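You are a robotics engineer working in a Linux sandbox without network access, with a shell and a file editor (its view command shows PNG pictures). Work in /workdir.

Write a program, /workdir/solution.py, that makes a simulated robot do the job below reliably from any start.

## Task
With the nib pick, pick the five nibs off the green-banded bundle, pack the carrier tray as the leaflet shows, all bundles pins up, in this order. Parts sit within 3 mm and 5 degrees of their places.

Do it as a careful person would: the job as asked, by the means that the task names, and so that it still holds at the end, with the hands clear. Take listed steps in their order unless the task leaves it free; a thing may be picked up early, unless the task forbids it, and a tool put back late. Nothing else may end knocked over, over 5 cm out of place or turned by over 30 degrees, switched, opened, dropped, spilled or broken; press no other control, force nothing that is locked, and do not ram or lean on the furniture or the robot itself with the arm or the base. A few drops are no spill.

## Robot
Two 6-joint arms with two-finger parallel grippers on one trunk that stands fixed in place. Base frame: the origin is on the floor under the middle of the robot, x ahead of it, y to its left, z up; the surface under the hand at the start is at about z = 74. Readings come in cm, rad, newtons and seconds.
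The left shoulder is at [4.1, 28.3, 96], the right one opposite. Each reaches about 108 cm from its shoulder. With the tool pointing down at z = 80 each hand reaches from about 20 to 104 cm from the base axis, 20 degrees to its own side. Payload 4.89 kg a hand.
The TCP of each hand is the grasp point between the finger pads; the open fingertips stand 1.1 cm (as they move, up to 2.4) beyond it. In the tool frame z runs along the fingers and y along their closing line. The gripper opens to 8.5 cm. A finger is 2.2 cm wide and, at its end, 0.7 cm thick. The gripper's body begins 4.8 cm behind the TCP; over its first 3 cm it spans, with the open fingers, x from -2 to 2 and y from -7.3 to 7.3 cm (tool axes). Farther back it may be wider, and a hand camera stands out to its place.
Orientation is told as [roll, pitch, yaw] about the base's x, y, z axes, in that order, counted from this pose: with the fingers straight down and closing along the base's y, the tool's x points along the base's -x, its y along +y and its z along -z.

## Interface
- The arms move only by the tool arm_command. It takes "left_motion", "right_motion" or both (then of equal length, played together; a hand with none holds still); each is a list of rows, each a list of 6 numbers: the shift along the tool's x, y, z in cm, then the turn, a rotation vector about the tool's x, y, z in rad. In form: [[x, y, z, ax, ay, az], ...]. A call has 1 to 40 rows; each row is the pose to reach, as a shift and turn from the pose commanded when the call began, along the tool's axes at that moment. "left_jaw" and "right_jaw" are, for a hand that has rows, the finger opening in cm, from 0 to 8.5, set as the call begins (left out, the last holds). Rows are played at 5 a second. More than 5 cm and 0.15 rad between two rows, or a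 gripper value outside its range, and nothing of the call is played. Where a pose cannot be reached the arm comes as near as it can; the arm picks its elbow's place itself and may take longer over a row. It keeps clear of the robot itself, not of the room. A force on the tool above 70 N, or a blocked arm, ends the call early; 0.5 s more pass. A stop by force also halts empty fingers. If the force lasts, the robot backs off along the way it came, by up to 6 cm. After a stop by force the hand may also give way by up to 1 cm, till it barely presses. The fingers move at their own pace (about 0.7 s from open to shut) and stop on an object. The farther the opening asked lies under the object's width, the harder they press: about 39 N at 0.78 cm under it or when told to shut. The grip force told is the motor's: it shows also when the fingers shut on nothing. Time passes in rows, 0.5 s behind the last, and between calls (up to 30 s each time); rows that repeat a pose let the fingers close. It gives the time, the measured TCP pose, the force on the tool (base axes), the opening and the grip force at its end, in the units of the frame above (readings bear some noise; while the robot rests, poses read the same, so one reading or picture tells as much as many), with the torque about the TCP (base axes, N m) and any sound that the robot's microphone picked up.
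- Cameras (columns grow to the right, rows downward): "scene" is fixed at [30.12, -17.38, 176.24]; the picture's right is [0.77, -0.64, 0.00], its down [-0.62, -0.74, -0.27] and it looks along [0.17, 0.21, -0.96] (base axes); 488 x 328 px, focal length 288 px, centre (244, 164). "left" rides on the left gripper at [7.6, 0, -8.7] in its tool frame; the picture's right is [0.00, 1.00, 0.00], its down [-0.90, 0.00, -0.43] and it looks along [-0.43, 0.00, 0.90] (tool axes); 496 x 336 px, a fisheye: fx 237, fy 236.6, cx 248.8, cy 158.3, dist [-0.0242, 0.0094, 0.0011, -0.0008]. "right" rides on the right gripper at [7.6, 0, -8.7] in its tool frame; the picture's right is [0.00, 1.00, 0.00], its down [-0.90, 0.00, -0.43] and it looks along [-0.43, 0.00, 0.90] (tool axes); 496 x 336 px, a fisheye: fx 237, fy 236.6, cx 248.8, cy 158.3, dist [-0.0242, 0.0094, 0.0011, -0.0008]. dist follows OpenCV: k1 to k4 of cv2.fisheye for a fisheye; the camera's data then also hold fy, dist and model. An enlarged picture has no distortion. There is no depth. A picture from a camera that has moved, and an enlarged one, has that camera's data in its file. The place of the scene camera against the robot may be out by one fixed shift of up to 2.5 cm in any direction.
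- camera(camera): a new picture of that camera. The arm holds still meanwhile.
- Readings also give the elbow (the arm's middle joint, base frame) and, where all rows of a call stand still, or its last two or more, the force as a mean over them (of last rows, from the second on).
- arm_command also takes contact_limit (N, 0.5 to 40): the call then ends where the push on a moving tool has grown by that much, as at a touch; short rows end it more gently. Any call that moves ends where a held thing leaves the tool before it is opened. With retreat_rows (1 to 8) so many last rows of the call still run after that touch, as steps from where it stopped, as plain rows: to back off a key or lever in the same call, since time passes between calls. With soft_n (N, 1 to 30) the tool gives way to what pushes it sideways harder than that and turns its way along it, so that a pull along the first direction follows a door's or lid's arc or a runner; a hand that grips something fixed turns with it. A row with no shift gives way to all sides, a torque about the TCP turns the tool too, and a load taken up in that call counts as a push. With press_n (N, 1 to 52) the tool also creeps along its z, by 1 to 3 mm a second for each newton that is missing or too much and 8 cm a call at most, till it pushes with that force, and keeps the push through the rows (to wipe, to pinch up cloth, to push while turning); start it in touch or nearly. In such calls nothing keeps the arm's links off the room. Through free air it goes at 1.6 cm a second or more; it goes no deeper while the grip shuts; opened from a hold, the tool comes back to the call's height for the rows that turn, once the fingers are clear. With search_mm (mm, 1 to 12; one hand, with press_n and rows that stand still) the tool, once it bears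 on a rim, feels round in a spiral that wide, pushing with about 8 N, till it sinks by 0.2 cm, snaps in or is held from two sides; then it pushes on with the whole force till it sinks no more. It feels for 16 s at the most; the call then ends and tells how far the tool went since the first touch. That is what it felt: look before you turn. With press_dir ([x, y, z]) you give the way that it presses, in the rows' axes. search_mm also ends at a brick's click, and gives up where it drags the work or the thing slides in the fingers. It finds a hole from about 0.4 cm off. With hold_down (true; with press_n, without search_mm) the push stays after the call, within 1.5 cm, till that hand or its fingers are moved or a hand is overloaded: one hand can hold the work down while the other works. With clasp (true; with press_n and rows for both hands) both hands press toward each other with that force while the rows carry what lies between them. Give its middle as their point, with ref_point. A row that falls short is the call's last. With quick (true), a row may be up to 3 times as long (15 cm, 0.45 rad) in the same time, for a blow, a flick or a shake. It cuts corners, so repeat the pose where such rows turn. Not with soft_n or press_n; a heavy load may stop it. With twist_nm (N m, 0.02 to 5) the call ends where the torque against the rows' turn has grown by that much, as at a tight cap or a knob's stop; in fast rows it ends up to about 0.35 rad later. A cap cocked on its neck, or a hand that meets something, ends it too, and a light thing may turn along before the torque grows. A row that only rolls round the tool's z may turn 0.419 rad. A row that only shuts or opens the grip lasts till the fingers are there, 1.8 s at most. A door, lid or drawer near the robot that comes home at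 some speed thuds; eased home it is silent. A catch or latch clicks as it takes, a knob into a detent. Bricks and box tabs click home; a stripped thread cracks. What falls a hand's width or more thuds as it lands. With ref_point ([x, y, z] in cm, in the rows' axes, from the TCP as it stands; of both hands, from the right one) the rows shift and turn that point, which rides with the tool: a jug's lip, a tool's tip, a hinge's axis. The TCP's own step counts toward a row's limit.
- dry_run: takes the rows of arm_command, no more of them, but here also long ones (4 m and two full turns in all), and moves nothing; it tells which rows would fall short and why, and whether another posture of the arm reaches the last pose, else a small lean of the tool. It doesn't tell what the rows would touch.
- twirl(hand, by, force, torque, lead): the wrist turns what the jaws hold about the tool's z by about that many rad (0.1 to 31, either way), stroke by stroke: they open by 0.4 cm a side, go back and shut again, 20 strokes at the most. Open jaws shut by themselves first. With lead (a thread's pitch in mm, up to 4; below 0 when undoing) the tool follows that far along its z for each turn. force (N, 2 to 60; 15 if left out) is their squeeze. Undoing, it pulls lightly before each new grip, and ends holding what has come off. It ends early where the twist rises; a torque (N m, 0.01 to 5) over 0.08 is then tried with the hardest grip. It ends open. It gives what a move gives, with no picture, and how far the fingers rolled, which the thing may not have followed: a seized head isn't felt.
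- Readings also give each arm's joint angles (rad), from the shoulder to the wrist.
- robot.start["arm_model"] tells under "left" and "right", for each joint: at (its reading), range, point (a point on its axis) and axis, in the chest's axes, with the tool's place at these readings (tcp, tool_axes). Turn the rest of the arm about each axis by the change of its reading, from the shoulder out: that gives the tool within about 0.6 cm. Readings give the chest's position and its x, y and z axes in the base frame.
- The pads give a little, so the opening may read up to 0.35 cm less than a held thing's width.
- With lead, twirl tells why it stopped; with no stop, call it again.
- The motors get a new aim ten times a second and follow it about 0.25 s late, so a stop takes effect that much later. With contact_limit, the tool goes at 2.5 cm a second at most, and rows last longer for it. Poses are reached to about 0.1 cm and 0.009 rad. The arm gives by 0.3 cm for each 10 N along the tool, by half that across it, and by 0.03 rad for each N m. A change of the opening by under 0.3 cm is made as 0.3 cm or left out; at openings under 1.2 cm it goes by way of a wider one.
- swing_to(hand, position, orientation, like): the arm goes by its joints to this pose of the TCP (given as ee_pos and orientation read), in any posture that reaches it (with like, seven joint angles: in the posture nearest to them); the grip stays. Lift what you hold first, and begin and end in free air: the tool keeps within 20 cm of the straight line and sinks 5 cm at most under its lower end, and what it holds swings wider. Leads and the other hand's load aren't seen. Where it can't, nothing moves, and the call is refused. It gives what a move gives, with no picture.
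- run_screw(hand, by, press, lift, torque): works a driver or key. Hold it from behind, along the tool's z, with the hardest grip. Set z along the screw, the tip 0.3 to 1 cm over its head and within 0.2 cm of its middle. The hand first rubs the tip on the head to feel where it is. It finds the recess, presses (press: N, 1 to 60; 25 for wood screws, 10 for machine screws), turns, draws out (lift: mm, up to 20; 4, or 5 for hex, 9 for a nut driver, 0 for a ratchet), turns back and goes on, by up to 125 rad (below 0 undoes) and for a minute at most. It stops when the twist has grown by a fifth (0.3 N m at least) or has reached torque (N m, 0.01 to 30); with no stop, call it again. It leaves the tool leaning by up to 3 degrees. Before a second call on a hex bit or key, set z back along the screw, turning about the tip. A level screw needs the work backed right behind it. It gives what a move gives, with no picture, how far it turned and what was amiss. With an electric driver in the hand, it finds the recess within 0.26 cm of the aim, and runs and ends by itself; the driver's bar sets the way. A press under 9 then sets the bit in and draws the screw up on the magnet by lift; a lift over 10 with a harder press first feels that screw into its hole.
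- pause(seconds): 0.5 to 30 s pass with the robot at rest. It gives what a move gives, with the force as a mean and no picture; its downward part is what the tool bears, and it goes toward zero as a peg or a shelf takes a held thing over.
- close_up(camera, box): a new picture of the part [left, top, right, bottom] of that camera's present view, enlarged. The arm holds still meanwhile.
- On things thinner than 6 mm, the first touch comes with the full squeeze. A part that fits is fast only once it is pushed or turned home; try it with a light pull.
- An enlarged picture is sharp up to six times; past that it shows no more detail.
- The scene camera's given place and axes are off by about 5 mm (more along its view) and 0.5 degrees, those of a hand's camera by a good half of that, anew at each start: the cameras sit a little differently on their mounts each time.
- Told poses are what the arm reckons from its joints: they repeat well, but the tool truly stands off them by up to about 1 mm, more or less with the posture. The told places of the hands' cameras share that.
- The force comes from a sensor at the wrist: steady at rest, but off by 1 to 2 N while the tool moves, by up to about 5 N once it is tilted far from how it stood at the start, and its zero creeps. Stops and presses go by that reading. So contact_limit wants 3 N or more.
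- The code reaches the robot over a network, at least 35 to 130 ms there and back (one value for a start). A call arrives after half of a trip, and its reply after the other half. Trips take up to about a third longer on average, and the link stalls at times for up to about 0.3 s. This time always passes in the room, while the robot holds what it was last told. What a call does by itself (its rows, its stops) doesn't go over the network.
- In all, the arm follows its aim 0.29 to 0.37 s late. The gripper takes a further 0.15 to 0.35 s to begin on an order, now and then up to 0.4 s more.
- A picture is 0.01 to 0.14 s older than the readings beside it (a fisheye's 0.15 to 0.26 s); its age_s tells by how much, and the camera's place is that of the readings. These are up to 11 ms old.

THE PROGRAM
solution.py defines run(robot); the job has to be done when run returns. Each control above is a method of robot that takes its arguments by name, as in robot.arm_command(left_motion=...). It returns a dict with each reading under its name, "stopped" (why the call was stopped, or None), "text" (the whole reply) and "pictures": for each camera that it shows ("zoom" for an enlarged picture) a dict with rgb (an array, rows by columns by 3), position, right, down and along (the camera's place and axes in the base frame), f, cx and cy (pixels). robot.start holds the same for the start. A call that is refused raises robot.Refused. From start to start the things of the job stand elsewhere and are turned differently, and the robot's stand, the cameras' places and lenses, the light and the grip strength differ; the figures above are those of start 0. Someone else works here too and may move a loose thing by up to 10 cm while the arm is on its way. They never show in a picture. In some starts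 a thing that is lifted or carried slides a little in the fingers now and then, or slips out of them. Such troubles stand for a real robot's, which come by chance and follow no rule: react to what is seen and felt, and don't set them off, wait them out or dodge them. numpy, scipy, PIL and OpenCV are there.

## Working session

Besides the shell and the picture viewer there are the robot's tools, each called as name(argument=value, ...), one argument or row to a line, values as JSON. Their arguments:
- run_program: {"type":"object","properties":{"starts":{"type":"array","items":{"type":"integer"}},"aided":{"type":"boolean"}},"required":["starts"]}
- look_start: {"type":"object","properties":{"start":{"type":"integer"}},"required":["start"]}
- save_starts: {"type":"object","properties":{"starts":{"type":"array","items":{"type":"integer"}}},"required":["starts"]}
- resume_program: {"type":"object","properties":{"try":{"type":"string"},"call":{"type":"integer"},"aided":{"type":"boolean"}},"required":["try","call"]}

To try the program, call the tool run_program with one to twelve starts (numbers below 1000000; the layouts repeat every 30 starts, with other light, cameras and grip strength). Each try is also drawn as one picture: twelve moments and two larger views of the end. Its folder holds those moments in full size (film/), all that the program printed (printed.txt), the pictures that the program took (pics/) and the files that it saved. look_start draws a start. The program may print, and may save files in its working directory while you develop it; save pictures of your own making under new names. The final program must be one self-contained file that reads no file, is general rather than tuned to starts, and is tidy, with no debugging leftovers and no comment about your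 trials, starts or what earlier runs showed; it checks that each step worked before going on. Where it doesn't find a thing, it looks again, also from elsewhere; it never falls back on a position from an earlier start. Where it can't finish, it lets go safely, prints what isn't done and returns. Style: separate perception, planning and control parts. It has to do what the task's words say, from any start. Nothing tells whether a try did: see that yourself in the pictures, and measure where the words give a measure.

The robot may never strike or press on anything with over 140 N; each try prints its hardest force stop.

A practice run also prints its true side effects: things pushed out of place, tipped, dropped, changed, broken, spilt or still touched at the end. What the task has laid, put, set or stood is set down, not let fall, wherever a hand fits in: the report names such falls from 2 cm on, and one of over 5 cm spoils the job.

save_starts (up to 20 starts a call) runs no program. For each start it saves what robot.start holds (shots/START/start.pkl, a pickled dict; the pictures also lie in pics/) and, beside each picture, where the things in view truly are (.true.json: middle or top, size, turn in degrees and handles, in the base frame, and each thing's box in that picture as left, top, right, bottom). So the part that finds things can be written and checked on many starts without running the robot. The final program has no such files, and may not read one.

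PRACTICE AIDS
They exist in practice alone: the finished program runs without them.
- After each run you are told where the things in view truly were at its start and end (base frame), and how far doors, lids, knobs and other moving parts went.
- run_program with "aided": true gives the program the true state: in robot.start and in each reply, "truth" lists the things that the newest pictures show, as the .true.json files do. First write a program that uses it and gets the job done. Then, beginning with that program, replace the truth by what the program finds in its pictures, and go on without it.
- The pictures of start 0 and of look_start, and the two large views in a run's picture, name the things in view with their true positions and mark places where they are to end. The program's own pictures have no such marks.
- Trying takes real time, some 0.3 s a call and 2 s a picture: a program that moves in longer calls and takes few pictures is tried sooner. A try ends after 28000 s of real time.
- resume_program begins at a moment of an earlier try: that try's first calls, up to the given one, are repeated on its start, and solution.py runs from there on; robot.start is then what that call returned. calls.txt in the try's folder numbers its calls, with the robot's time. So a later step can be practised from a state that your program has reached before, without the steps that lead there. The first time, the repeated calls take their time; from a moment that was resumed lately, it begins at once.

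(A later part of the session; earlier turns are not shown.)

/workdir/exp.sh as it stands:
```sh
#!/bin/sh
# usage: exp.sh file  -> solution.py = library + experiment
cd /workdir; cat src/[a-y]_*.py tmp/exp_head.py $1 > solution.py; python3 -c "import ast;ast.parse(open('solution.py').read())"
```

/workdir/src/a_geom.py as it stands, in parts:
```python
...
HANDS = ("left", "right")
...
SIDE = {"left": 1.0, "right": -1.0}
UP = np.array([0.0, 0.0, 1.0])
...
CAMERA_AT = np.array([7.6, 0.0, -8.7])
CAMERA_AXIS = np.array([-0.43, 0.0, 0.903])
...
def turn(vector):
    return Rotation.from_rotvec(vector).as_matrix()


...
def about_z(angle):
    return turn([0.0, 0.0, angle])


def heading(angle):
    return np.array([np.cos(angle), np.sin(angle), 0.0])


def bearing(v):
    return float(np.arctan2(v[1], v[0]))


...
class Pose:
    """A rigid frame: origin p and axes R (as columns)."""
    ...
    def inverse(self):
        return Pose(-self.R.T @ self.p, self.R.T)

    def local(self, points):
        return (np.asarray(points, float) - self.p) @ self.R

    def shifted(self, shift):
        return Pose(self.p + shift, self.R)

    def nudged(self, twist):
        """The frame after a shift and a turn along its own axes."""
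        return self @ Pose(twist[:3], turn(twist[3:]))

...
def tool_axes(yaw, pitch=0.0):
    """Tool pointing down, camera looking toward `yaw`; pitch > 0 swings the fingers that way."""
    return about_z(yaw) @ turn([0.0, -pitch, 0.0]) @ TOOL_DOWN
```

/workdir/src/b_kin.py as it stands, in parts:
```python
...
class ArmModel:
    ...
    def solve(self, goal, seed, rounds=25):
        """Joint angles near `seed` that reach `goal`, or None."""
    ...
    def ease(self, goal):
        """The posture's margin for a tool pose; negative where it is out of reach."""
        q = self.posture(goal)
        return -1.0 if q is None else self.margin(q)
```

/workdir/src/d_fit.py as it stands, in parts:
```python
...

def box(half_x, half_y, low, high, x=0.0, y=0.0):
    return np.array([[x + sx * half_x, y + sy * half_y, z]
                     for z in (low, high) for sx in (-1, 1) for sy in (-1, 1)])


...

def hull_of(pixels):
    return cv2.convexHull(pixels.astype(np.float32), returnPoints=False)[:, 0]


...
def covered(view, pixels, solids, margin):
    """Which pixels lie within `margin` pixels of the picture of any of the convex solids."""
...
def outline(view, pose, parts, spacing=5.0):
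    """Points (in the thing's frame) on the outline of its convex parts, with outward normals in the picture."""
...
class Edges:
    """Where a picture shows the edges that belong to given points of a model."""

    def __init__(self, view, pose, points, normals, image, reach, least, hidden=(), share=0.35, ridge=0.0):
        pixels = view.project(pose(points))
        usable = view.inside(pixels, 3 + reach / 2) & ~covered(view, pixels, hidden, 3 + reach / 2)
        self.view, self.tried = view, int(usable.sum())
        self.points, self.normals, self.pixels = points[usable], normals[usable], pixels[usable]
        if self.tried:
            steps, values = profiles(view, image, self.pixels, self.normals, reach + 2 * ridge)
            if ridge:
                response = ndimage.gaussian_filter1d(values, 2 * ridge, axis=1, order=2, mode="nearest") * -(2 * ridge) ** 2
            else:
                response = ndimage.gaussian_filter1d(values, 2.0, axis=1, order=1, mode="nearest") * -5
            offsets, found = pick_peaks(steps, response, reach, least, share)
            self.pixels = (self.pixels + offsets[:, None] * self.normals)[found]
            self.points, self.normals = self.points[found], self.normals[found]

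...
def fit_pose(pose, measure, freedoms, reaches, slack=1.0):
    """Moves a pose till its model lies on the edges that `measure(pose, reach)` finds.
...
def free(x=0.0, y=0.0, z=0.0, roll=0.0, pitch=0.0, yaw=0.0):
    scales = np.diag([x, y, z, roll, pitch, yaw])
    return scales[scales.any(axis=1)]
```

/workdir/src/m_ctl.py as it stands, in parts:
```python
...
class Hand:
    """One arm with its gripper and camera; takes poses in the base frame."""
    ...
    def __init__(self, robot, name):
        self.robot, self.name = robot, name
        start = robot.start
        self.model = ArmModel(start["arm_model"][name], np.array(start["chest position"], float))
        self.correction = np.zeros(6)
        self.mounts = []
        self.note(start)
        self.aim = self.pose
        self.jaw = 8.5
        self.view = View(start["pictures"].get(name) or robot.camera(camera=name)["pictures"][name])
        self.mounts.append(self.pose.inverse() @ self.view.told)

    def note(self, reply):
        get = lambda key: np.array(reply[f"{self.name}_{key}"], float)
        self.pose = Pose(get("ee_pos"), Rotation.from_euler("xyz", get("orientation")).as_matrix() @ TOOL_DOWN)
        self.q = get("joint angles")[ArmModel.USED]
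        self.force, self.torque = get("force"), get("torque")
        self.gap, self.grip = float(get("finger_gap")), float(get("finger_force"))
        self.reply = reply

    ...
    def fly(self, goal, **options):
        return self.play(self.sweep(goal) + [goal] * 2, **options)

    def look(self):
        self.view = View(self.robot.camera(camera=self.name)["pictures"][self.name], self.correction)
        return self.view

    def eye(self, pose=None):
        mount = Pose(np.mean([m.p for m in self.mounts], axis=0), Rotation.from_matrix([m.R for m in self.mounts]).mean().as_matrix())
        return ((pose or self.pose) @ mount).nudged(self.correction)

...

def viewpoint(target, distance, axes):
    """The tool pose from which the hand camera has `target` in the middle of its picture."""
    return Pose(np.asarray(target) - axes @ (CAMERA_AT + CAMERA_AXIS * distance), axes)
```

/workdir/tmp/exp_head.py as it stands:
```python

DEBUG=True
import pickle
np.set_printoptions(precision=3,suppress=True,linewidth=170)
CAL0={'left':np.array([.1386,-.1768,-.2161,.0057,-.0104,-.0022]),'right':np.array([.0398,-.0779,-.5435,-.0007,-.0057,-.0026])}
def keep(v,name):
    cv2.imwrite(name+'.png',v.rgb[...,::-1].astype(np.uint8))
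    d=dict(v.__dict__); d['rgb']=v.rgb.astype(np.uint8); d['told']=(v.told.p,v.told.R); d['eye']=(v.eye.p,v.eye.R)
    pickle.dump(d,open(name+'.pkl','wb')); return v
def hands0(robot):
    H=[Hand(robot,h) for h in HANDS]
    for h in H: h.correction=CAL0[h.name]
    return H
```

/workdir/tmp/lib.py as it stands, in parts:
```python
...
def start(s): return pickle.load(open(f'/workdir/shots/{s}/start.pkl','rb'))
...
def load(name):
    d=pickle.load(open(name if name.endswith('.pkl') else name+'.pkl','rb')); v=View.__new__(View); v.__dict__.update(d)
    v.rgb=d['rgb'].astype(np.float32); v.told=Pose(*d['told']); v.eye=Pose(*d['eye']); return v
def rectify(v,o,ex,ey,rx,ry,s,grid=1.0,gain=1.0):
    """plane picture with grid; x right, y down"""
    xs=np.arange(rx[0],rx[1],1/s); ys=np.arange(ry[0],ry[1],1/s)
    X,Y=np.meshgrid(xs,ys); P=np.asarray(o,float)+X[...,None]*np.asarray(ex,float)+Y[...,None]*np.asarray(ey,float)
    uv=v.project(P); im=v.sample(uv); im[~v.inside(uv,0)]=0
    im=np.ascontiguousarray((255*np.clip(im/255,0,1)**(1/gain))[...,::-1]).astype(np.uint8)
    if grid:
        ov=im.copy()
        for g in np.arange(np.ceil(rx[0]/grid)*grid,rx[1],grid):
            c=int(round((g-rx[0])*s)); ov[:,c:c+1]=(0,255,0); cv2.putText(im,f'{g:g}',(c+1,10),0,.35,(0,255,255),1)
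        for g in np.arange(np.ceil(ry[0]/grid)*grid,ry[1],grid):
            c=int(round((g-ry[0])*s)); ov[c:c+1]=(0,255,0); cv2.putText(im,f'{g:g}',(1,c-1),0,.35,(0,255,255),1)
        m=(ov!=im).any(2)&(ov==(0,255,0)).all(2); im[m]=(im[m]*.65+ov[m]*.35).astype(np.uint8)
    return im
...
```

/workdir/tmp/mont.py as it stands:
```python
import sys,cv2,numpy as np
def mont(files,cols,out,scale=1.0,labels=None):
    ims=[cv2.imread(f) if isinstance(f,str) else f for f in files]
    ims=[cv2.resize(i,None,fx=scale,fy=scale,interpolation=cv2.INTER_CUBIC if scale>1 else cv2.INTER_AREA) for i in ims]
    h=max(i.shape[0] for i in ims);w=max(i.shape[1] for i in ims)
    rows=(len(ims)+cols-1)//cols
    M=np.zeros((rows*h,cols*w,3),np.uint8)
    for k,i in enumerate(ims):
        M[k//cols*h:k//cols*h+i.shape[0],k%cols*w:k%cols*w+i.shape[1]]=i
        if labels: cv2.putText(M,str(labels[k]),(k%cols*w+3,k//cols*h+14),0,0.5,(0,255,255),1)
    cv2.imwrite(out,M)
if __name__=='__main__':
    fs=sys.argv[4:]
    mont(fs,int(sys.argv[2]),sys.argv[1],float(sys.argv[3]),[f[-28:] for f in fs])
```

View /workdir/tmp/a.png

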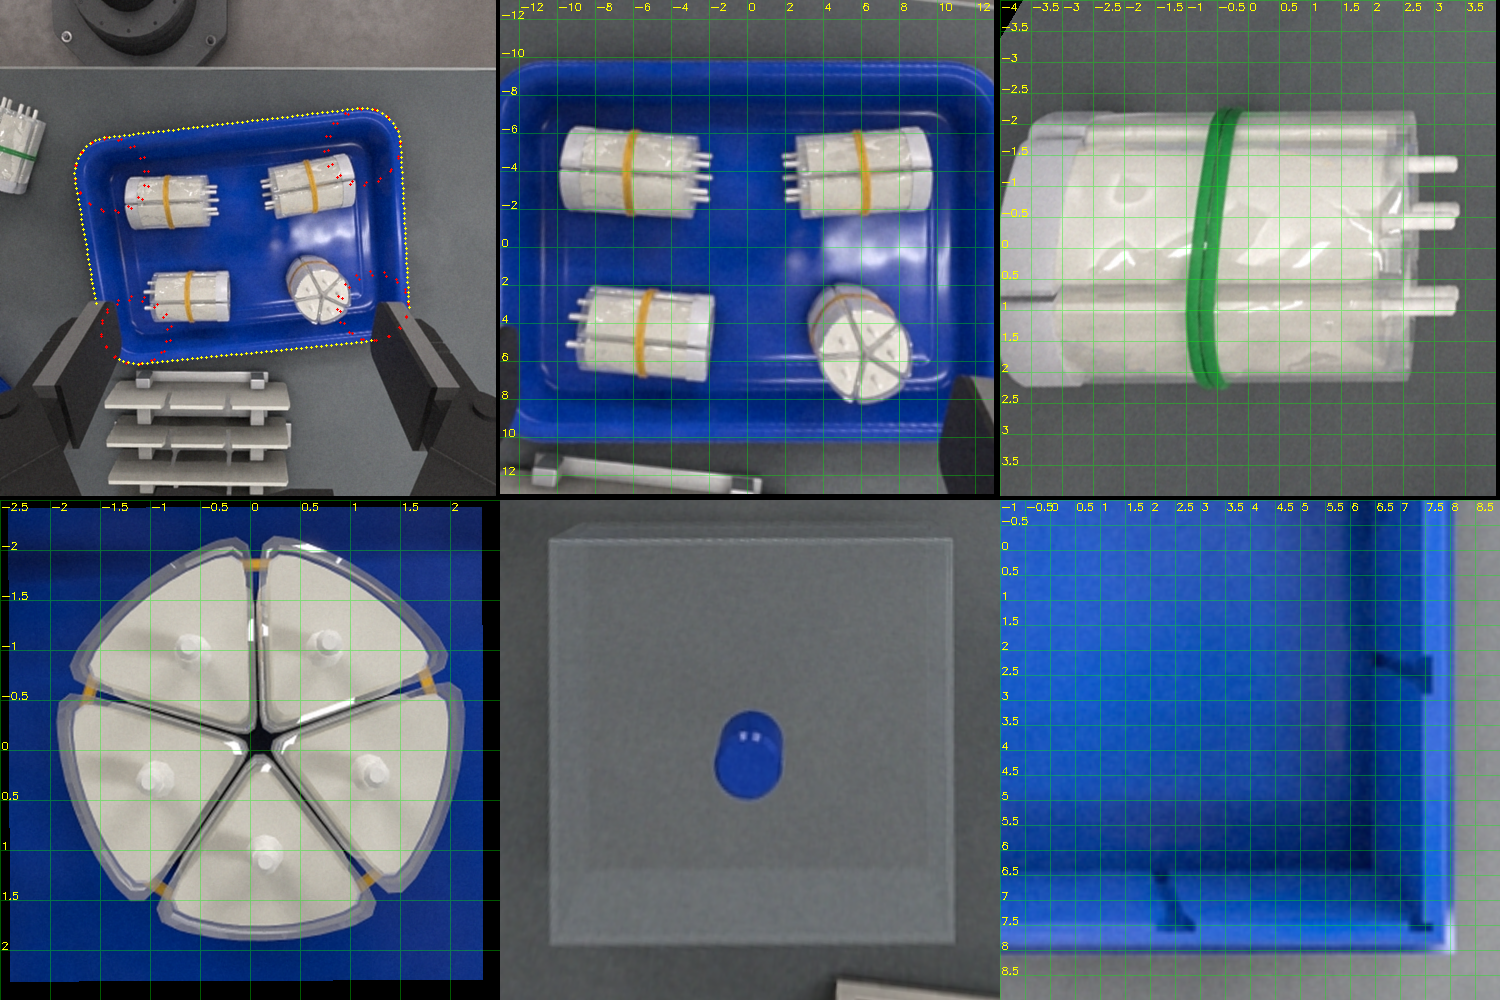

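```bash
cd /workdir
cat > src/b_parts.py <<'E'


# ------------------------------------------------------------------- shapes

def box(half_x, half_y, low, high, x=0.0, y=0.0):
    return np.array([[x + sx * half_x, y + sy * half_y, z]
                     for z in (low, high) for sx in (-1, 1) for sy in (-1, 1)])


def ring(radius, z, count=24):
    angles = np.arange(count) * 2 * np.pi / count
    return np.column_stack([radius * np.cos(angles), radius * np.sin(angles), np.full(count, z)])


def cylinder(radius, low, high):
    return np.vstack([ring(radius, low), ring(radius, high)])


def rounded(half_x, half_y, radius, z):
    return np.vstack([ring(radius, z, 16) + [sx * (half_x - radius), sy * (half_y - radius), 0]
                      for sx in (-1, 1) for sy in (-1, 1)])


def fingertip(gap):
    """How far the fingertips stand beyond the TCP at an opening."""
    return -3.29 + np.sqrt(32.5 - (gap / 2 - 0.6) ** 2)


def gripper_solids(gap):
    """Fingers, links and palm as convex solids in the tool frame."""
    half, tip, knuckle = gap / 2, fingertip(gap), 6.3 + gap / 7.5
    finger = [(half, tip), (half + 0.7, tip), (half + 1.25, tip - 0.7), (half + 1.25, tip - 4.1), (half, tip - 4.1)]
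    links = [(half - 0.05, tip - 3.9), (half + 3.1, tip - 4.3), (knuckle, -6.5), (knuckle, -9.3), (0.2, -8.0)]
    palm = [(0, -4.8), (2.0, -4.9), (4.1, -8.0), (0, -9.5)]
    return [np.array([[x, side * y, z] for y, z in profile for x in (-depth, depth)])
            for profile, depth in ((finger, 1.1), (links, 1.9), (palm, 2.0)) for side in (-1, 1)]


TRAY_PARTS = [box(7.95, 7.95, 0, 2.85), box(8.4, 8.4, 2.85, 3.23), box(7.86, 7.86, 3.23, 4.35)]
TRAY_FLOOR, TRAY_RIM, TRAY_LEDGE, CELL = 0.4, 4.35, 3.23, 5.0
BIN_HALF, BIN_RIM, BIN_FLOOR = np.array([9.55, 13.08]), 2.2, 0.3
BIN_PARTS = [np.vstack([rounded(*BIN_HALF, 3.0, 1.69), rounded(*BIN_HALF - 0.2, 2.8, BIN_RIM)])]
E
cat > src/c_view.py <<'E'


# ------------------------------------------------------ perception: pictures

class View:
    """An enlarged picture with the place of the camera that took it."""

    def __init__(self, picture, correction=np.zeros(6)):
        self.rgb = np.asarray(picture["rgb"]).astype(np.float32)
        self.told = camera_pose(picture)
        self.eye = self.told.nudged(correction)
        self.focal = float(picture["f"])
        self.centre = np.array([picture["cx"], picture["cy"]]) - 0.5
        self.size = np.array(self.rgb.shape[1::-1])
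        self.blocked = np.zeros(self.rgb.shape[:2], bool)

    def project(self, points, eye=None):
        q = (eye or self.eye).local(points)
        return self.centre + self.focal * q[..., :2] / np.maximum(q[..., 2:], 0.1)

    def rays(self, pixels):
        q = (np.asarray(pixels, float) - self.centre) / self.focal
        rays = np.concatenate([q, np.ones_like(q[..., :1])], axis=-1) @ self.eye.R.T
        return rays / np.linalg.norm(rays, axis=-1, keepdims=True)

    def on_plane(self, pixels, point, normal=UP):
        rays = self.rays(pixels)
        return self.eye.p + rays * ((np.asarray(point) - self.eye.p) @ normal / (rays @ normal))[..., None]

    def at_height(self, pixels, z):
        return self.on_plane(pixels, UP * z)

    def scale(self, point):
        """Pixels per cm at a point."""
        return self.focal / self.eye.local(point)[..., 2]

    def sample(self, pixels, image=None):
        image = self.rgb if image is None else image
        pixels = np.asarray(pixels, np.float32)
        flat = pixels.reshape(-1, 2)
        padded = np.vstack([flat, np.zeros((-len(flat) % 512 + 512, 2), np.float32)]).reshape(-1, 512, 2)
        values = cv2.remap(image, padded, None, cv2.INTER_LINEAR, borderMode=cv2.BORDER_REPLICATE)
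        return values.reshape((-1,) + image.shape[2:])[:len(flat)].reshape(pixels.shape[:-1] + image.shape[2:])

    def silhouette(self, solids, margin=0.0):
        """The pixels that the convex solids cover, grown by `margin` pixels."""
        mask = np.zeros(self.rgb.shape[:2], np.uint8)
        for solid in solids:
            corners = np.clip(self.project(solid), -20000, 20000).round().astype(np.int32)
            cv2.fillConvexPoly(mask, cv2.convexHull(corners), 1)
        if margin < 1 or not mask.any():
            return mask > 0
        return cv2.distanceTransform(1 - mask, cv2.DIST_L2, 3) <= margin

    def shows(self, pixels, hidden=None, border=3):
        """Which pixels lie in the picture and are hidden neither by the gripper nor by `hidden`."""
        inside = np.all((pixels >= border) & (pixels <= self.size - 1 - border), axis=-1)
        column, row = np.moveaxis(np.clip(pixels, 0, self.size - 1).round().astype(int), -1, 0)
        return inside & ~(self.blocked if hidden is None else self.blocked | hidden)[row, column]


def camera_pose(picture):
    axes = np.column_stack([picture["right"], picture["down"], picture["along"]])
    return Pose(picture["position"], Rotation.from_matrix(axes).as_matrix())


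def triangulate(views, pixels):
    """The point nearest to the sight lines through the given pixels."""
    A, b = np.zeros((3, 3)), np.zeros(3)
    for view, pixel in zip(views, pixels):
        ray = view.rays(pixel)
        across = np.eye(3) - np.outer(ray, ray)
        A, b = A + across, b + across @ view.eye.p
    return np.linalg.solve(A, b)


def blueness(rgb):
    return (rgb[..., 2] - np.maximum(rgb[..., 0], 0.6 * rgb[..., 1])) / (rgb[..., 2] + rgb[..., 0] + 20)


def blue_excess(rgb):
    return rgb[..., 2] - rgb[..., 0]
E
python3 - <<'E'
s=open('src/d_fit.py').read()
i=s.index('def box('); j=s.index('def hull_of')
s=s[:i]+s[j:]
s=s.replace('hidden=(), share','hidden=None, share').replace('usable = view.inside(pixels, 3 + reach / 2) & ~covered(view, pixels, hidden, 3 + reach / 2)','usable = view.shows(pixels, hidden) & view.shows(pixels + normals * (2 + reach / 2), hidden)')
open('src/d_fit.py','w').write(s)
s=open('src/m_ctl.py').read()
i=s.index('        self.view = View(start'); j=s.index('    def note')
s=s[:i]+'''        self.lens = start["pictures"].get(name) or robot.camera(camera=name)["pictures"][name]
        self.mounts.append(self.pose.inverse() @ camera_pose(self.lens))

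'''+s[j:]
i=s.index('    def look(self)'); j=s.index('def viewpoint')
s=s[:i]+'''    def mount(self):
        """The told place of the camera on the tool."""
        return Pose(np.mean([m.p for m in self.mounts], axis=0),
                    Rotation.from_matrix([m.R for m in self.mounts]).mean().as_matrix())

    def zoom(self, point, width):
        """An enlarged picture, about `width` cm wide, round a point."""
        lens = self.lens
        sight = (self.pose @ self.mount()).nudged(self.correction).local(point)
        aside = np.hypot(*sight[:2]) + 1e-9
        centre = np.array([lens["cx"], lens["cy"]]) + lens["f"] * sight[:2] / aside * np.arctan2(aside, sight[2])
        size = np.array(lens["rgb"].shape[1::-1])
        half = np.clip(lens["f"] * np.arctan(width / 2 / np.linalg.norm(sight)), 25, size.min() / 2)
        centre = np.clip(centre, half, size - half)
        reply = self.robot.close_up(camera=self.name, box=[float(v) for v in np.r_[centre - half, centre + half]])
        view = View(reply["pictures"]["zoom"], self.correction)
        self.mounts.append(self.pose.inverse() @ view.told)
        view.tool = view.told @ self.mount().inverse()
        slack = 0.1 if self.correction.any() else 0.6
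        view.blocked = view.silhouette(map(view.tool, gripper_solids(self.gap)), view.focal * slack / 11)
        return view


'''+s[j:]
open('src/m_ctl.py','w').write(s)
s=open('tmp/exp_head.py').read()
s=s.replace("d['eye']=(v.eye.p,v.eye.R)","d['eye']=(v.eye.p,v.eye.R); d['tool']=(v.tool.p,v.tool.R); d['blocked']=np.packbits(v.blocked)").replace("    cv2.imwrite(name+'.png',v.rgb[...,::-1].astype(np.uint8))\n","")
open('tmp/exp_head.py','w').write(s)
s=open('tmp/lib.py').read()
s=s.replace("v.eye=Pose(*d['eye']); return v","""v.eye=Pose(*d['eye']); v.focal=float(np.ravel(v.focal)[0])
    v.blocked=np.unpackbits(d['blocked']).reshape(v.rgb.shape[:2])>0 if 'blocked' in d else np.zeros(v.rgb.shape[:2],bool)
    if 'tool' in d: v.tool=Pose(*d['tool'])
    return v""").replace("im[~v.inside(uv,0)]=0","im[~v.shows(uv,border=0)]//=3")
open('tmp/lib.py','w').write(s)
E
cat > src/e_blue.py <<'E'


# ------------------------------------------------- perception: tray and bins

class TopMap:
    """Pictures projected onto a level plane."""

    def __init__(self, views, z, centre, half, step):
        self.z, self.step = z, step
        self.corner = np.asarray(centre[:2]) - half
        counts = (2 * np.broadcast_to(half, 2) / step).astype(int)
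        self.points = self.point(np.moveaxis(np.indices(counts), 0, -1))
        self.rgb = np.zeros((*counts, 3), np.float32)
        steepness = np.zeros(counts)
        for view in views:
            pixels = view.project(self.points)
            sight = view.eye.p - self.points
            steep = sight[..., 2] / np.linalg.norm(sight, axis=-1) * view.shows(pixels)
            better = steep > steepness
            self.rgb[better], steepness[better] = view.sample(pixels)[better], steep[better]
        self.seen = steepness > 0

    def point(self, cell):
        flat = self.corner + np.asarray(cell) * self.step
        return np.concatenate([flat, np.full_like(flat[..., :1], self.z)], axis=-1)

    def stencil(self, radius, yaw):
        """Coordinates of a square patch of cells, along and across a direction."""
        count = int(radius / self.step)
        x, y = (np.indices((2 * count + 1,) * 2) - count) * self.step
        return x * np.cos(yaw) + y * np.sin(yaw), y * np.cos(yaw) - x * np.sin(yaw)

    def mean_under(self, values, stencil, least_seen=0.5):
        """For each cell, the mean of the seen values under a stencil centred there; NaN if too little is seen."""
        kernel = (stencil / stencil.sum()).astype(np.float32)
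        total, seen = (cv2.filter2D(np.float32(v), -1, kernel, borderType=cv2.BORDER_CONSTANT)
                       for v in (values * self.seen, self.seen))
        return np.where(seen > least_seen, total / np.maximum(seen, 1e-3), np.nan)

    def best_places(self, scores, yaws, least, apart, count):
        """The best-scoring places, as level poses with their scores, from one score map per yaw."""
        scores = np.nan_to_num(np.array(scores), nan=-9.0)
        best, places = scores.max(axis=0), []
        while len(places) < count and best.max() > least:
            cell = np.unravel_index(best.argmax(), best.shape)
            yaw = yaws[scores[:, cell[0], cell[1]].argmax()]
            places.append((Pose(self.points[cell], about_z(yaw)), float(best[cell])))
            best[np.linalg.norm(self.points - self.points[cell], axis=-1) < apart] = -9.0
        return places


def blue_frames(top, half, period, count):
    """Places where a blue rectangular rim of the given half sizes has no blue round it."""
    blue = blueness(top.rgb) > 0.25
    yaws, scores = np.arange(0, period, np.radians(6)), []
    for yaw in yaws:
        along, across = top.stencil(np.hypot(*half) + 4, yaw)
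        beyond = np.maximum(np.abs(along) - half[0], np.abs(across) - half[1])
        scores.append(top.mean_under(blue, (beyond > -1.5) & (beyond < -0.2))
                      - top.mean_under(blue, (beyond > 0.5) & (beyond < 2.2), 0.4))
    return top.best_places(scores, yaws, 0.4, 6.0, count)


def blue_edges(view, pose, parts, reach, hidden=None):
    return Edges(view, pose, *outline(view, pose, parts), blue_excess(view.rgb), reach, 14, hidden)


def fit_blue(view, pose, parts, freedoms, doubt, hidden=None):
    """Fits the outline of a blue thing that is known within `doubt` cm."""
    widest = doubt * view.scale(pose.p)
    reaches = [r for r in (40, 24, 14, 8) if r < 1.5 * widest] + [5, 3]
    return fit_pose(pose, lambda p, reach: [blue_edges(view, p, parts, reach, hidden)], freedoms, reaches)


def calibrate(views, tray, correction):
    """How a hand camera truly sits, and the tray's pose, from several views of the tray."""
    loose = free(x=1, y=1, z=1, yaw=0.1)
    spread = np.array([0.4, 0.4, 0.5, 0.008, 0.008, 0.008])
    for reach in (6, 3):
        edges = []
        for view in views:
            view.eye = view.told.nudged(correction)
            own, _ = fit_blue(view, tray, TRAY_PARTS, free(1, 1, 1, 0.02, 0.02, 0.1), 1.2 if reach > 3 else 0.3)
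            edges.append(blue_edges(view, own, TRAY_PARTS, 3))
        def misses(x):
            pose = tray.nudged(x[6:] @ loose)
            return np.concatenate([e.misses(pose, e.view.told.nudged(x[:6] * spread)) for e in edges] + [x[:6]])
        result = least_squares(misses, np.r_[correction / spread, np.zeros(4)], loss="soft_l1", f_scale=0.5)
        correction, tray = result.x[:6] * spread, tray.nudged(result.x[6:] @ loose)
    errors = [np.median(np.abs(e.misses(tray, e.view.told.nudged(correction)))) / e.view.scale(tray.p)
              if len(e.points) > 30 else np.inf for e in edges]
    return correction, tray, np.array(errors)
E
cat > tmp/e4.py <<'E'
def park(h): h.fly(Pose([42,46*SIDE[h.name],108],tool_axes(0)))
def vantage(hand,target,distance,yaw=0.0,pitch=0.0,lean=0.0,roll=0.0):
    out=bearing(np.asarray(target)-hand.model.points[0])
    for extra in np.arange(0,0.9,0.1):
        axes=turn(heading(out+np.pi/2)*-extra)@turn(heading(yaw)*lean)@tool_axes(yaw,pitch)@about_z(roll)
        for d in np.arange(distance,distance+16,2.0):
            pose=viewpoint(target,d,axes); pose=pose.shifted(axes@[-0.903,0,-0.43]*d*0.12)
            if pose.p[2]>88 and pose(CAMERA_AT)[2]>90: break
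        if hand.model.ease(pose)>0.1: return pose
def run(robot):
    L,R=H=[Hand(robot,h) for h in HANDS]
    T={}
    for t in robot.start['truth']: T.setdefault(t['name'],[]).append(np.array(t['centre']))
    pickle.dump(robot.start['truth'],open('truth.pkl','wb'))
    tray=T['carrier tray'][0]; pk=T['nib pick'][0]; B=np.array(T['picked tube bundle'])
    spots={'left':dict(bin=B[B[:,1]>pk[1]].mean(0),green=T['green-banded bundle'][0],rack=np.mean(T['slotted divider'],0)),'right':dict(bin=B[B[:,1]<pk[1]].mean(0),pick=pk,hood=T['dust hood'][0])}
    for h in H:
        for i,x in enumerate((56,78)):
            h.fly(Pose([x,22*SIDE[h.name],114],tool_axes(0)))
            keep(h.zoom(h.pose(CAMERA_AT+CAMERA_AXIS*50),200),f'{h.name}_sv{i}')
            for n,p in spots[h.name].items():
                if (n in('rack','hood'))==(i==1): keep(h.zoom(p,30),f'{h.name}_far_{n}')
        park(h)
    for h in H:
        az=bearing(tray-h.model.points[0])
        for i,k in enumerate([dict(),dict(roll=1.5),dict(roll=-1.5),dict(lean=.5),dict(lean=-.5)]):
            p=vantage(h,tray,29,yaw=az,**k)
            if p is None: print('no view',h.name,i); continue
            h.fly(p); keep(h.zoom(tray,28),f'{h.name}_cal{i}')
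        for n,p in spots[h.name].items():
            h.fly(vantage(h,p,28 if n in('bin','hood','rack') else 24,pitch=-0.15)); keep(h.zoom(p,28 if n in('bin','hood','rack') else 20),f'{h.name}_near_{n}')
        park(h)
E
./exp.sh tmp/e4.py
```

```text
(no output)
```

run_program(
  starts=[2,5,6,15,19,20,29,4],
  aided=true,
)

```text
start 2: the program ran to its end; ended at 81 s after 52 calls; force stops 0; side effects: none; picture: runs/012_start2/film.png
truly, at the start (base frame, cm): nib pick middle [68.0, -11.2, 75.7], turned -90.0 degrees; green-banded bundle middle [69.8, 2.6, 76.0], turned -170.0 degrees; carrier tray middle [88.1, -4.4, 76.2], turned -139.0 degrees; slotted divider middle [85.3, 18.5, 75.9], turned -90.0 degrees; slotted divider middle [90.3, 19.0, 76.3], turned -90.0 degrees; slotted divider middle [93.7, 19.0, 76.3], turned -90.0 degrees; slotted divider middle [97.1, 19.2, 76.3], turned -90.0 degrees; picked tube bundle middle [68.4, 27.6, 76.3], turned -86.0 degrees; picked tube bundle middle [76.1, 27.5, 77.7], turned -51.0 degrees; picked tube bundle middle [68.2, 17.2, 76.3], turned 81.0 degrees; picked tube bundle middle [76.0, 17.1, 76.3], turned -93.0 degrees; picked tube bundle middle [68.8, -27.9, 77.7], turned 64.0 degrees; picked tube bundle middle [76.5, -28.7, 76.3], turned 87.0 degrees; picked tube bundle middle [67.6, -38.1, 76.3], turned -93.0 degrees; picked tube bundle middle [75.4, -39.0, 77.7], turned -176.0 degrees; dust hood middle [100.5, -34.8, 77.2], turned 80.0 degrees
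truly, at the end (base frame, cm): nib pick middle [68.0, -11.2, 75.7], turned -90.0 degrees; green-banded bundle middle [69.8, 2.6, 76.0], turned -170.0 degrees; carrier tray middle [88.1, -4.4, 76.2], turned -139.0 degrees; slotted divider middle [85.3, 18.5, 75.9], turned -90.0 degrees; slotted divider middle [90.3, 19.0, 76.3], turned -90.0 degrees; slotted divider middle [93.7, 19.0, 76.3], turned -90.0 degrees; slotted divider middle [97.1, 19.2, 76.3], turned -90.0 degrees; picked tube bundle middle [68.4, 27.6, 76.3], turned -86.0 degrees; picked tube bundle middle [76.1, 27.5, 77.7], turned -51.0 degrees; picked tube bundle middle [68.2, 17.2, 76.3], turned 81.0 degrees; picked tube bundle middle [76.0, 17.1, 76.3], turned -93.0 degrees; picked tube bundle middle [68.8, -27.9, 77.7], turned 64.0 degrees; picked tube bundle middle [76.5, -28.7, 76.3], turned 87.0 degrees; picked tube bundle middle [67.6, -38.1, 76.3], turned -93.0 degrees; picked tube bundle middle [75.4, -39.0, 77.7], turned -176.0 degrees; dust hood middle [100.5, -34.8, 77.2], turned 80.0 degrees

start 5: the program ran to its end; ended at 82 s after 52 calls; force stops 0; side effects: none; picture: runs/012_start5/film.png
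truly, at the start (base frame, cm): nib pick middle [63.0, 3.8, 75.7], turned -90.0 degrees; green-banded bundle middle [70.0, 11.6, 76.0], turned 153.0 degrees; carrier tray middle [86.4, 11.9, 76.2], turned -22.0 degrees; slotted divider middle [81.9, 34.0, 76.3], turned -90.0 degrees; slotted divider middle [85.3, 34.0, 76.3], turned -90.0 degrees; slotted divider middle [88.7, 34.0, 76.3], turned -90.0 degrees; slotted divider middle [92.1, 34.0, 76.3], turned -90.0 degrees; picked tube bundle middle [65.6, 43.2, 76.3], turned -87.0 degrees; picked tube bundle middle [73.4, 43.1, 77.7], turned -51.0 degrees; picked tube bundle middle [65.4, 32.8, 76.3], turned 81.0 degrees; picked tube bundle middle [73.2, 32.7, 76.3], turned -94.0 degrees; picked tube bundle middle [63.1, -13.9, 77.7], turned 66.0 degrees; picked tube bundle middle [70.9, -14.4, 76.3], turned 89.0 degrees; picked tube bundle middle [62.4, -24.2, 76.3], turned -91.0 degrees; picked tube bundle middle [70.2, -24.8, 77.7], turned -174.0 degrees; dust hood middle [90.8, -14.8, 77.2], turned -92.0 degrees
truly, at the end (base frame, cm): nib pick middle [63.0, 3.8, 75.7], turned -90.0 degrees; green-banded bundle middle [70.0, 11.6, 76.0], turned 153.0 degrees; carrier tray middle [86.4, 11.9, 76.2], turned -22.0 degrees; slotted divider middle [81.9, 34.0, 76.3], turned -90.0 degrees; slotted divider middle [85.3, 34.0, 76.3], turned -90.0 degrees; slotted divider middle [88.7, 34.0, 76.3], turned -90.0 degrees; slotted divider middle [92.1, 34.0, 76.3], turned -90.0 degrees; picked tube bundle middle [65.6, 43.2, 76.3], turned -87.0 degrees; picked tube bundle middle [73.4, 43.1, 77.7], turned -51.0 degrees; picked tube bundle middle [65.4, 32.8, 76.3], turned 81.0 degrees; picked tube bundle middle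 [73.2, 32.7, 76.3], turned -94.0 degrees; picked tube bundle middle [63.1, -13.9, 77.7], turned 66.0 degrees; picked tube bundle middle [70.9, -14.4, 76.3], turned 89.0 degrees; picked tube bundle middle [62.4, -24.2, 76.3], turned -91.0 degrees; picked tube bundle middle [70.2, -24.8, 77.7], turned -174.0 degrees; dust hood middle [90.8, -14.8, 77.2], turned -92.0 degrees

start 6: the program ran to its end; ended at 80 s after 52 calls; force stops 0; side effects: none; picture: runs/012_start6/film.png
truly, at the start (base frame, cm): nib pick middle [68.0, -6.2, 75.7], turned -90.0 degrees; green-banded bundle middle [67.7, 8.8, 76.0], turned 161.0 degrees; carrier tray middle [82.3, 2.3, 76.2], turned -87.0 degrees; slotted divider middle [86.9, 24.0, 76.3], turned -90.0 degrees; slotted divider middle [100.6, 23.6, 75.9], turned -79.0 degrees; slotted divider middle [93.7, 24.0, 76.3], turned -90.0 degrees; slotted divider middle [97.1, 24.0, 76.3], turned -90.0 degrees; picked tube bundle middle [69.4, 34.4, 76.3], turned -81.0 degrees; picked tube bundle middle [77.1, 35.0, 77.7], turned -46.0 degrees; picked tube bundle middle [70.2, 24.0, 76.3], turned 86.0 degrees; picked tube bundle middle [77.9, 24.6, 76.3], turned -88.0 degrees; picked tube bundle middle [67.8, -24.3, 77.7], turned 73.0 degrees; picked tube bundle middle [75.6, -23.8, 76.3], turned 96.0 degrees; picked tube bundle middle [68.5, -34.6, 76.3], turned -84.0 degrees; picked tube bundle middle [76.3, -34.2, 77.7], turned -167.0 degrees; dust hood middle [94.7, -18.8, 77.2], turned -173.0 degrees
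truly, at the end (base frame, cm): nib pick middle [68.0, -6.2, 75.7], turned -90.0 degrees; green-banded bundle middle [67.7, 8.8, 76.0], turned 161.0 degrees; carrier tray middle [82.3, 2.3, 76.2], turned -87.0 degrees; slotted divider middle [86.9, 24.0, 76.3], turned -90.0 degrees; slotted divider middle [100.6, 23.6, 75.9], turned -79.0 degrees; slotted divider middle [93.7, 24.0, 76.3], turned -90.0 degrees; slotted divider middle [97.1, 24.0, 76.3], turned -90.0 degrees; picked tube bundle middle [69.4, 34.4, 76.3], turned -81.0 degrees; picked tube bundle middle [77.1, 35.0, 77.7], turned -46.0 degrees; picked tube bundle middle [70.2, 24.0, 76.3], turned 86.0 degrees; picked tube bundle middle [77.9, 24.6, 76.3], turned -88.0 degrees; picked tube bundle middle [67.8, -24.3, 77.7], turned 73.0 degrees; picked tube bundle middle [75.6, -23.8, 76.3], turned 96.0 degrees; picked tube bundle middle [68.5, -34.6, 76.3], turned -84.0 degrees; picked tube bundle middle [76.3, -34.2, 77.7], turned -167.0 degrees; dust hood middle [94.7, -18.8, 77.2], turned -173.0 degrees

start 15: the program ran to its end; ended at 80 s after 52 calls; force stops 0; side effects: none; picture: runs/012_start15/film.png
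truly, at the start (base frame, cm): nib pick middle [58.0, -16.2, 75.7], turned -90.0 degrees; green-banded bundle middle [59.2, -4.9, 76.0], turned 174.0 degrees; carrier tray middle [76.6, -7.4, 76.2], turned 131.0 degrees; slotted divider middle [73.5, 14.6, 74.1], turned -91.0 degrees; slotted divider middle [80.3, 14.0, 76.3], turned -90.0 degrees; slotted divider middle [83.7, 14.0, 76.3], turned -90.0 degrees; slotted divider middle [87.1, 14.0, 76.3], turned -90.0 degrees; picked tube bundle middle [59.0, 28.1, 76.3], turned -92.0 degrees; picked tube bundle middle [66.7, 27.2, 77.7], turned -57.0 degrees; picked tube bundle middle [57.8, 17.8, 76.3], turned 75.0 degrees; picked tube bundle middle [65.5, 16.8, 76.3], turned -99.0 degrees; picked tube bundle middle [56.8, -37.9, 77.7], turned 71.0 degrees; picked tube bundle middle [64.6, -37.6, 76.3], turned 94.0 degrees; picked tube bundle middle [57.1, -48.2, 76.3], turned -86.0 degrees; picked tube bundle middle [64.9, -48.0, 77.7], turned -169.0 degrees; dust hood middle [82.6, -39.1, 77.2], turned -81.0 degrees
truly, at the end (base frame, cm): nib pick middle [58.0, -16.2, 75.7], turned -90.0 degrees; green-banded bundle middle [59.2, -4.9, 76.0], turned 174.0 degrees; carrier tray middle [76.6, -7.4, 76.2], turned 131.0 degrees; slotted divider middle [73.5, 14.6, 74.1], turned -91.0 degrees; slotted divider middle [80.3, 14.0, 76.3], turned -90.0 degrees; slotted divider middle [83.7, 14.0, 76.3], turned -90.0 degrees; slotted divider middle [87.1, 14.0, 76.3], turned -90.0 degrees; picked tube bundle middle [59.0, 28.1, 76.3], turned -92.0 degrees; picked tube bundle middle [66.7, 27.2, 77.7], turned -57.0 degrees; picked tube bundle middle [57.8, 17.8, 76.3], turned 75.0 degrees; picked tube bundle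 middle [65.5, 16.8, 76.3], turned -99.0 degrees; picked tube bundle middle [56.8, -37.9, 77.7], turned 71.0 degrees; picked tube bundle middle [64.6, -37.6, 76.3], turned 94.0 degrees; picked tube bundle middle [57.1, -48.2, 76.3], turned -86.0 degrees; picked tube bundle middle [64.9, -48.0, 77.7], turned -169.0 degrees; dust hood middle [82.6, -39.1, 77.2], turned -81.0 degrees

start 19: the program ran to its end; ended at 85 s after 52 calls; force stops 0; side effects: none; picture: runs/012_start19/film.png
truly, at the start (base frame, cm): nib pick middle [68.0, -1.2, 75.7], turned -90.0 degrees; green-banded bundle middle [68.4, 13.2, 76.0], turned 160.0 degrees; carrier tray middle [97.4, 0.3, 76.2], turned 1.0 degrees; slotted divider middle [85.6, 27.7, 75.9], turned -90.0 degrees; slotted divider middle [101.8, 26.1, 75.9], turned -107.0 degrees; slotted divider middle [93.7, 29.0, 76.3], turned -90.0 degrees; slotted divider middle [97.1, 29.0, 76.3], turned -90.0 degrees; picked tube bundle middle [69.4, 39.5, 76.3], turned -86.0 degrees; picked tube bundle middle [77.1, 39.5, 77.7], turned -50.0 degrees; picked tube bundle middle [69.3, 29.1, 76.3], turned 81.0 degrees; picked tube bundle middle [77.1, 29.0, 76.3], turned -93.0 degrees; picked tube bundle middle [70.1, -17.9, 77.7], turned 69.0 degrees; picked tube bundle middle [77.9, -17.9, 76.3], turned 92.0 degrees; picked tube bundle middle [70.0, -28.3, 76.3], turned -88.0 degrees; picked tube bundle middle [77.9, -28.3, 77.7], turned -171.0 degrees; dust hood middle [95.3, -22.6, 77.2], turned -88.0 degrees
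truly, at the end (base frame, cm): nib pick middle [68.0, -1.2, 75.7], turned -90.0 degrees; green-banded bundle middle [68.4, 13.2, 76.0], turned 160.0 degrees; carrier tray middle [97.4, 0.3, 76.2], turned 1.0 degrees; slotted divider middle [85.6, 27.7, 75.9], turned -90.0 degrees; slotted divider middle [101.8, 26.1, 75.9], turned -107.0 degrees; slotted divider middle [93.7, 29.0, 76.3], turned -90.0 degrees; slotted divider middle [97.1, 29.0, 76.3], turned -90.0 degrees; picked tube bundle middle [69.4, 39.5, 76.3], turned -86.0 degrees; picked tube bundle middle [77.1, 39.5, 77.7], turned -50.0 degrees; picked tube bundle middle [69.3, 29.1, 76.3], turned 81.0 degrees; picked tube bundle middle [77.1, 29.0, 76.3], turned -93.0 degrees; picked tube bundle middle [70.1, -17.9, 77.7], turned 69.0 degrees; picked tube bundle middle [77.9, -17.9, 76.3], turned 92.0 degrees; picked tube bundle middle [70.0, -28.3, 76.3], turned -88.0 degrees; picked tube bundle middle [77.9, -28.3, 77.7], turned -171.0 degrees; dust hood middle [95.3, -22.6, 77.2], turned -88.0 degrees

start 20: the program ran to its end; ended at 81 s after 52 calls; force stops 0; side effects: none; picture: runs/012_start20/film.png
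truly, at the start (base frame, cm): nib pick middle [53.0, -16.2, 75.7], turned -90.0 degrees; green-banded bundle middle [51.9, -3.5, 76.0], turned 135.0 degrees; carrier tray middle [76.5, -14.8, 76.2], turned 52.0 degrees; slotted divider middle [68.9, 13.8, 75.9], turned -93.0 degrees; slotted divider middle [75.3, 14.0, 76.3], turned -90.0 degrees; slotted divider middle [78.7, 14.0, 76.3], turned -90.0 degrees; slotted divider middle [82.1, 14.0, 76.3], turned -90.0 degrees; picked tube bundle middle [52.6, 21.0, 76.3], turned -87.0 degrees; picked tube bundle middle [60.4, 20.8, 77.7], turned -52.0 degrees; picked tube bundle middle [52.4, 10.6, 76.3], turned 80.0 degrees; picked tube bundle middle [60.1, 10.4, 76.3], turned -94.0 degrees; picked tube bundle middle [53.5, -38.5, 77.7], turned 73.0 degrees; picked tube bundle middle [61.3, -38.1, 76.3], turned 96.0 degrees; picked tube bundle middle [53.9, -48.8, 76.3], turned -84.0 degrees; picked tube bundle middle [61.8, -48.4, 77.7], turned -167.0 degrees; dust hood middle [82.6, -43.8, 77.2], turned -8.0 degrees
truly, at the end (base frame, cm): nib pick middle [53.0, -16.2, 75.7], turned -90.0 degrees; green-banded bundle middle [51.9, -3.5, 76.0], turned 135.0 degrees; carrier tray middle [76.5, -14.8, 76.2], turned 52.0 degrees; slotted divider middle [68.9, 13.8, 75.9], turned -93.0 degrees; slotted divider middle [75.3, 14.0, 76.3], turned -90.0 degrees; slotted divider middle [78.7, 14.0, 76.3], turned -90.0 degrees; slotted divider middle [82.1, 14.0, 76.3], turned -90.0 degrees; picked tube bundle middle [52.6, 21.0, 76.3], turned -87.0 degrees; picked tube bundle middle [60.4, 20.8, 77.7], turned -52.0 degrees; picked tube bundle middle [52.4, 10.6, 76.3], turned 80.0 degrees; picked tube bundle middle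 [60.1, 10.4, 76.3], turned -94.0 degrees; picked tube bundle middle [53.5, -38.5, 77.7], turned 73.0 degrees; picked tube bundle middle [61.3, -38.1, 76.3], turned 96.0 degrees; picked tube bundle middle [53.9, -48.8, 76.3], turned -84.0 degrees; picked tube bundle middle [61.8, -48.4, 77.7], turned -167.0 degrees; dust hood middle [82.6, -43.8, 77.2], turned -8.0 degrees

start 29: the program ran to its end; ended at 79 s after 52 calls; force stops 0; side effects: none; picture: runs/012_start29/film.png
truly, at the start (base frame, cm): nib pick middle [53.0, -1.2, 75.7], turned -90.0 degrees; green-banded bundle middle [50.3, 9.9, 76.0], turned 170.0 degrees; carrier tray middle [69.2, 0.9, 76.2], turned 95.0 degrees; slotted divider middle [71.9, 29.0, 76.3], turned -90.0 degrees; slotted divider middle [86.2, 19.0, 75.9], turned -90.0 degrees; slotted divider middle [78.7, 29.0, 76.3], turned -90.0 degrees; slotted divider middle [82.1, 29.0, 76.3], turned -90.0 degrees; picked tube bundle middle [55.3, 38.4, 76.3], turned -92.0 degrees; picked tube bundle middle [63.0, 37.6, 77.7], turned -56.0 degrees; picked tube bundle middle [54.1, 28.1, 76.3], turned 75.0 degrees; picked tube bundle middle [61.9, 27.2, 76.3], turned -99.0 degrees; picked tube bundle middle [55.4, -19.7, 77.7], turned 65.0 degrees; picked tube bundle middle [63.2, -20.3, 76.3], turned 88.0 degrees; picked tube bundle middle [54.5, -30.0, 76.3], turned -92.0 degrees; picked tube bundle middle [62.4, -30.7, 77.7], turned -175.0 degrees; dust hood middle [80.4, -23.5, 77.2], turned -93.0 degrees
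truly, at the end (base frame, cm): nib pick middle [53.0, -1.2, 75.7], turned -90.0 degrees; green-banded bundle middle [50.3, 9.9, 76.0], turned 170.0 degrees; carrier tray middle [69.2, 0.9, 76.2], turned 95.0 degrees; slotted divider middle [71.9, 29.0, 76.3], turned -90.0 degrees; slotted divider middle [86.2, 19.0, 75.9], turned -90.0 degrees; slotted divider middle [78.7, 29.0, 76.3], turned -90.0 degrees; slotted divider middle [82.1, 29.0, 76.3], turned -90.0 degrees; picked tube bundle middle [55.3, 38.4, 76.3], turned -92.0 degrees; picked tube bundle middle [63.0, 37.6, 77.7], turned -56.0 degrees; picked tube bundle middle [54.1, 28.1, 76.3], turned 75.0 degrees; picked tube bundle middle [61.9, 27.2, 76.3], turned -99.0 degrees; picked tube bundle middle [55.4, -19.7, 77.7], turned 65.0 degrees; picked tube bundle middle [63.2, -20.3, 76.3], turned 88.0 degrees; picked tube bundle middle [54.5, -30.0, 76.3], turned -92.0 degrees; picked tube bundle middle [62.4, -30.7, 77.7], turned -175.0 degrees; dust hood middle [80.4, -23.5, 77.2], turned -93.0 degrees

start 4: the program ran to its end; ended at 79 s after 52 calls; force stops 0; side effects: none; picture: runs/012_start4/film.png
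truly, at the start (base frame, cm): nib pick middle [48.0, 3.8, 75.7], turned -90.0 degrees; green-banded bundle middle [52.0, 13.9, 76.0], turned -179.0 degrees; carrier tray middle [69.0, 8.8, 76.2], turned 63.0 degrees; slotted divider middle [66.9, 34.0, 76.3], turned -90.0 degrees; slotted divider middle [70.3, 34.0, 76.3], turned -90.0 degrees; slotted divider middle [73.7, 34.0, 76.3], turned -90.0 degrees; slotted divider middle [77.1, 34.0, 76.3], turned -90.0 degrees; picked tube bundle middle [47.8, 44.7, 76.3], turned -81.0 degrees; picked tube bundle middle [55.5, 45.3, 77.7], turned -46.0 degrees; picked tube bundle middle [48.6, 34.3, 76.3], turned 86.0 degrees; picked tube bundle middle [56.3, 34.9, 76.3], turned -88.0 degrees; picked tube bundle middle [49.4, -14.4, 77.7], turned 70.0 degrees; picked tube bundle middle [57.2, -14.3, 76.3], turned 93.0 degrees; picked tube bundle middle [49.4, -24.7, 76.3], turned -87.0 degrees; picked tube bundle middle [57.3, -24.7, 77.7], turned -170.0 degrees; dust hood middle [76.5, -24.2, 77.2], turned -113.0 degrees
truly, at the end (base frame, cm): nib pick middle [48.0, 3.8, 75.7], turned -90.0 degrees; green-banded bundle middle [52.0, 13.9, 76.0], turned -179.0 degrees; carrier tray middle [69.0, 8.8, 76.2], turned 63.0 degrees; slotted divider middle [66.9, 34.0, 76.3], turned -90.0 degrees; slotted divider middle [70.3, 34.0, 76.3], turned -90.0 degrees; slotted divider middle [73.7, 34.0, 76.3], turned -90.0 degrees; slotted divider middle [77.1, 34.0, 76.3], turned -90.0 degrees; picked tube bundle middle [47.8, 44.7, 76.3], turned -81.0 degrees; picked tube bundle middle [55.5, 45.3, 77.7], turned -46.0 degrees; picked tube bundle middle [48.6, 34.3, 76.3], turned 86.0 degrees; picked tube bundle middle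 [56.3, 34.9, 76.3], turned -88.0 degrees; picked tube bundle middle [49.4, -14.4, 77.7], turned 70.0 degrees; picked tube bundle middle [57.2, -14.3, 76.3], turned 93.0 degrees; picked tube bundle middle [49.4, -24.7, 76.3], turned -87.0 degrees; picked tube bundle middle [57.3, -24.7, 77.7], turned -170.0 degrees; dust hood middle [76.5, -24.2, 77.2], turned -113.0 degrees
```

```bash
ls /workdir/runs
```

```text
002_start1
004_start0
005_start0
006_start0
007_start0
008_start0
009_start0
010_start0
011_start0
012_start15
012_start19
012_start2
012_start20
012_start29
012_start4
012_start5
012_start6
```

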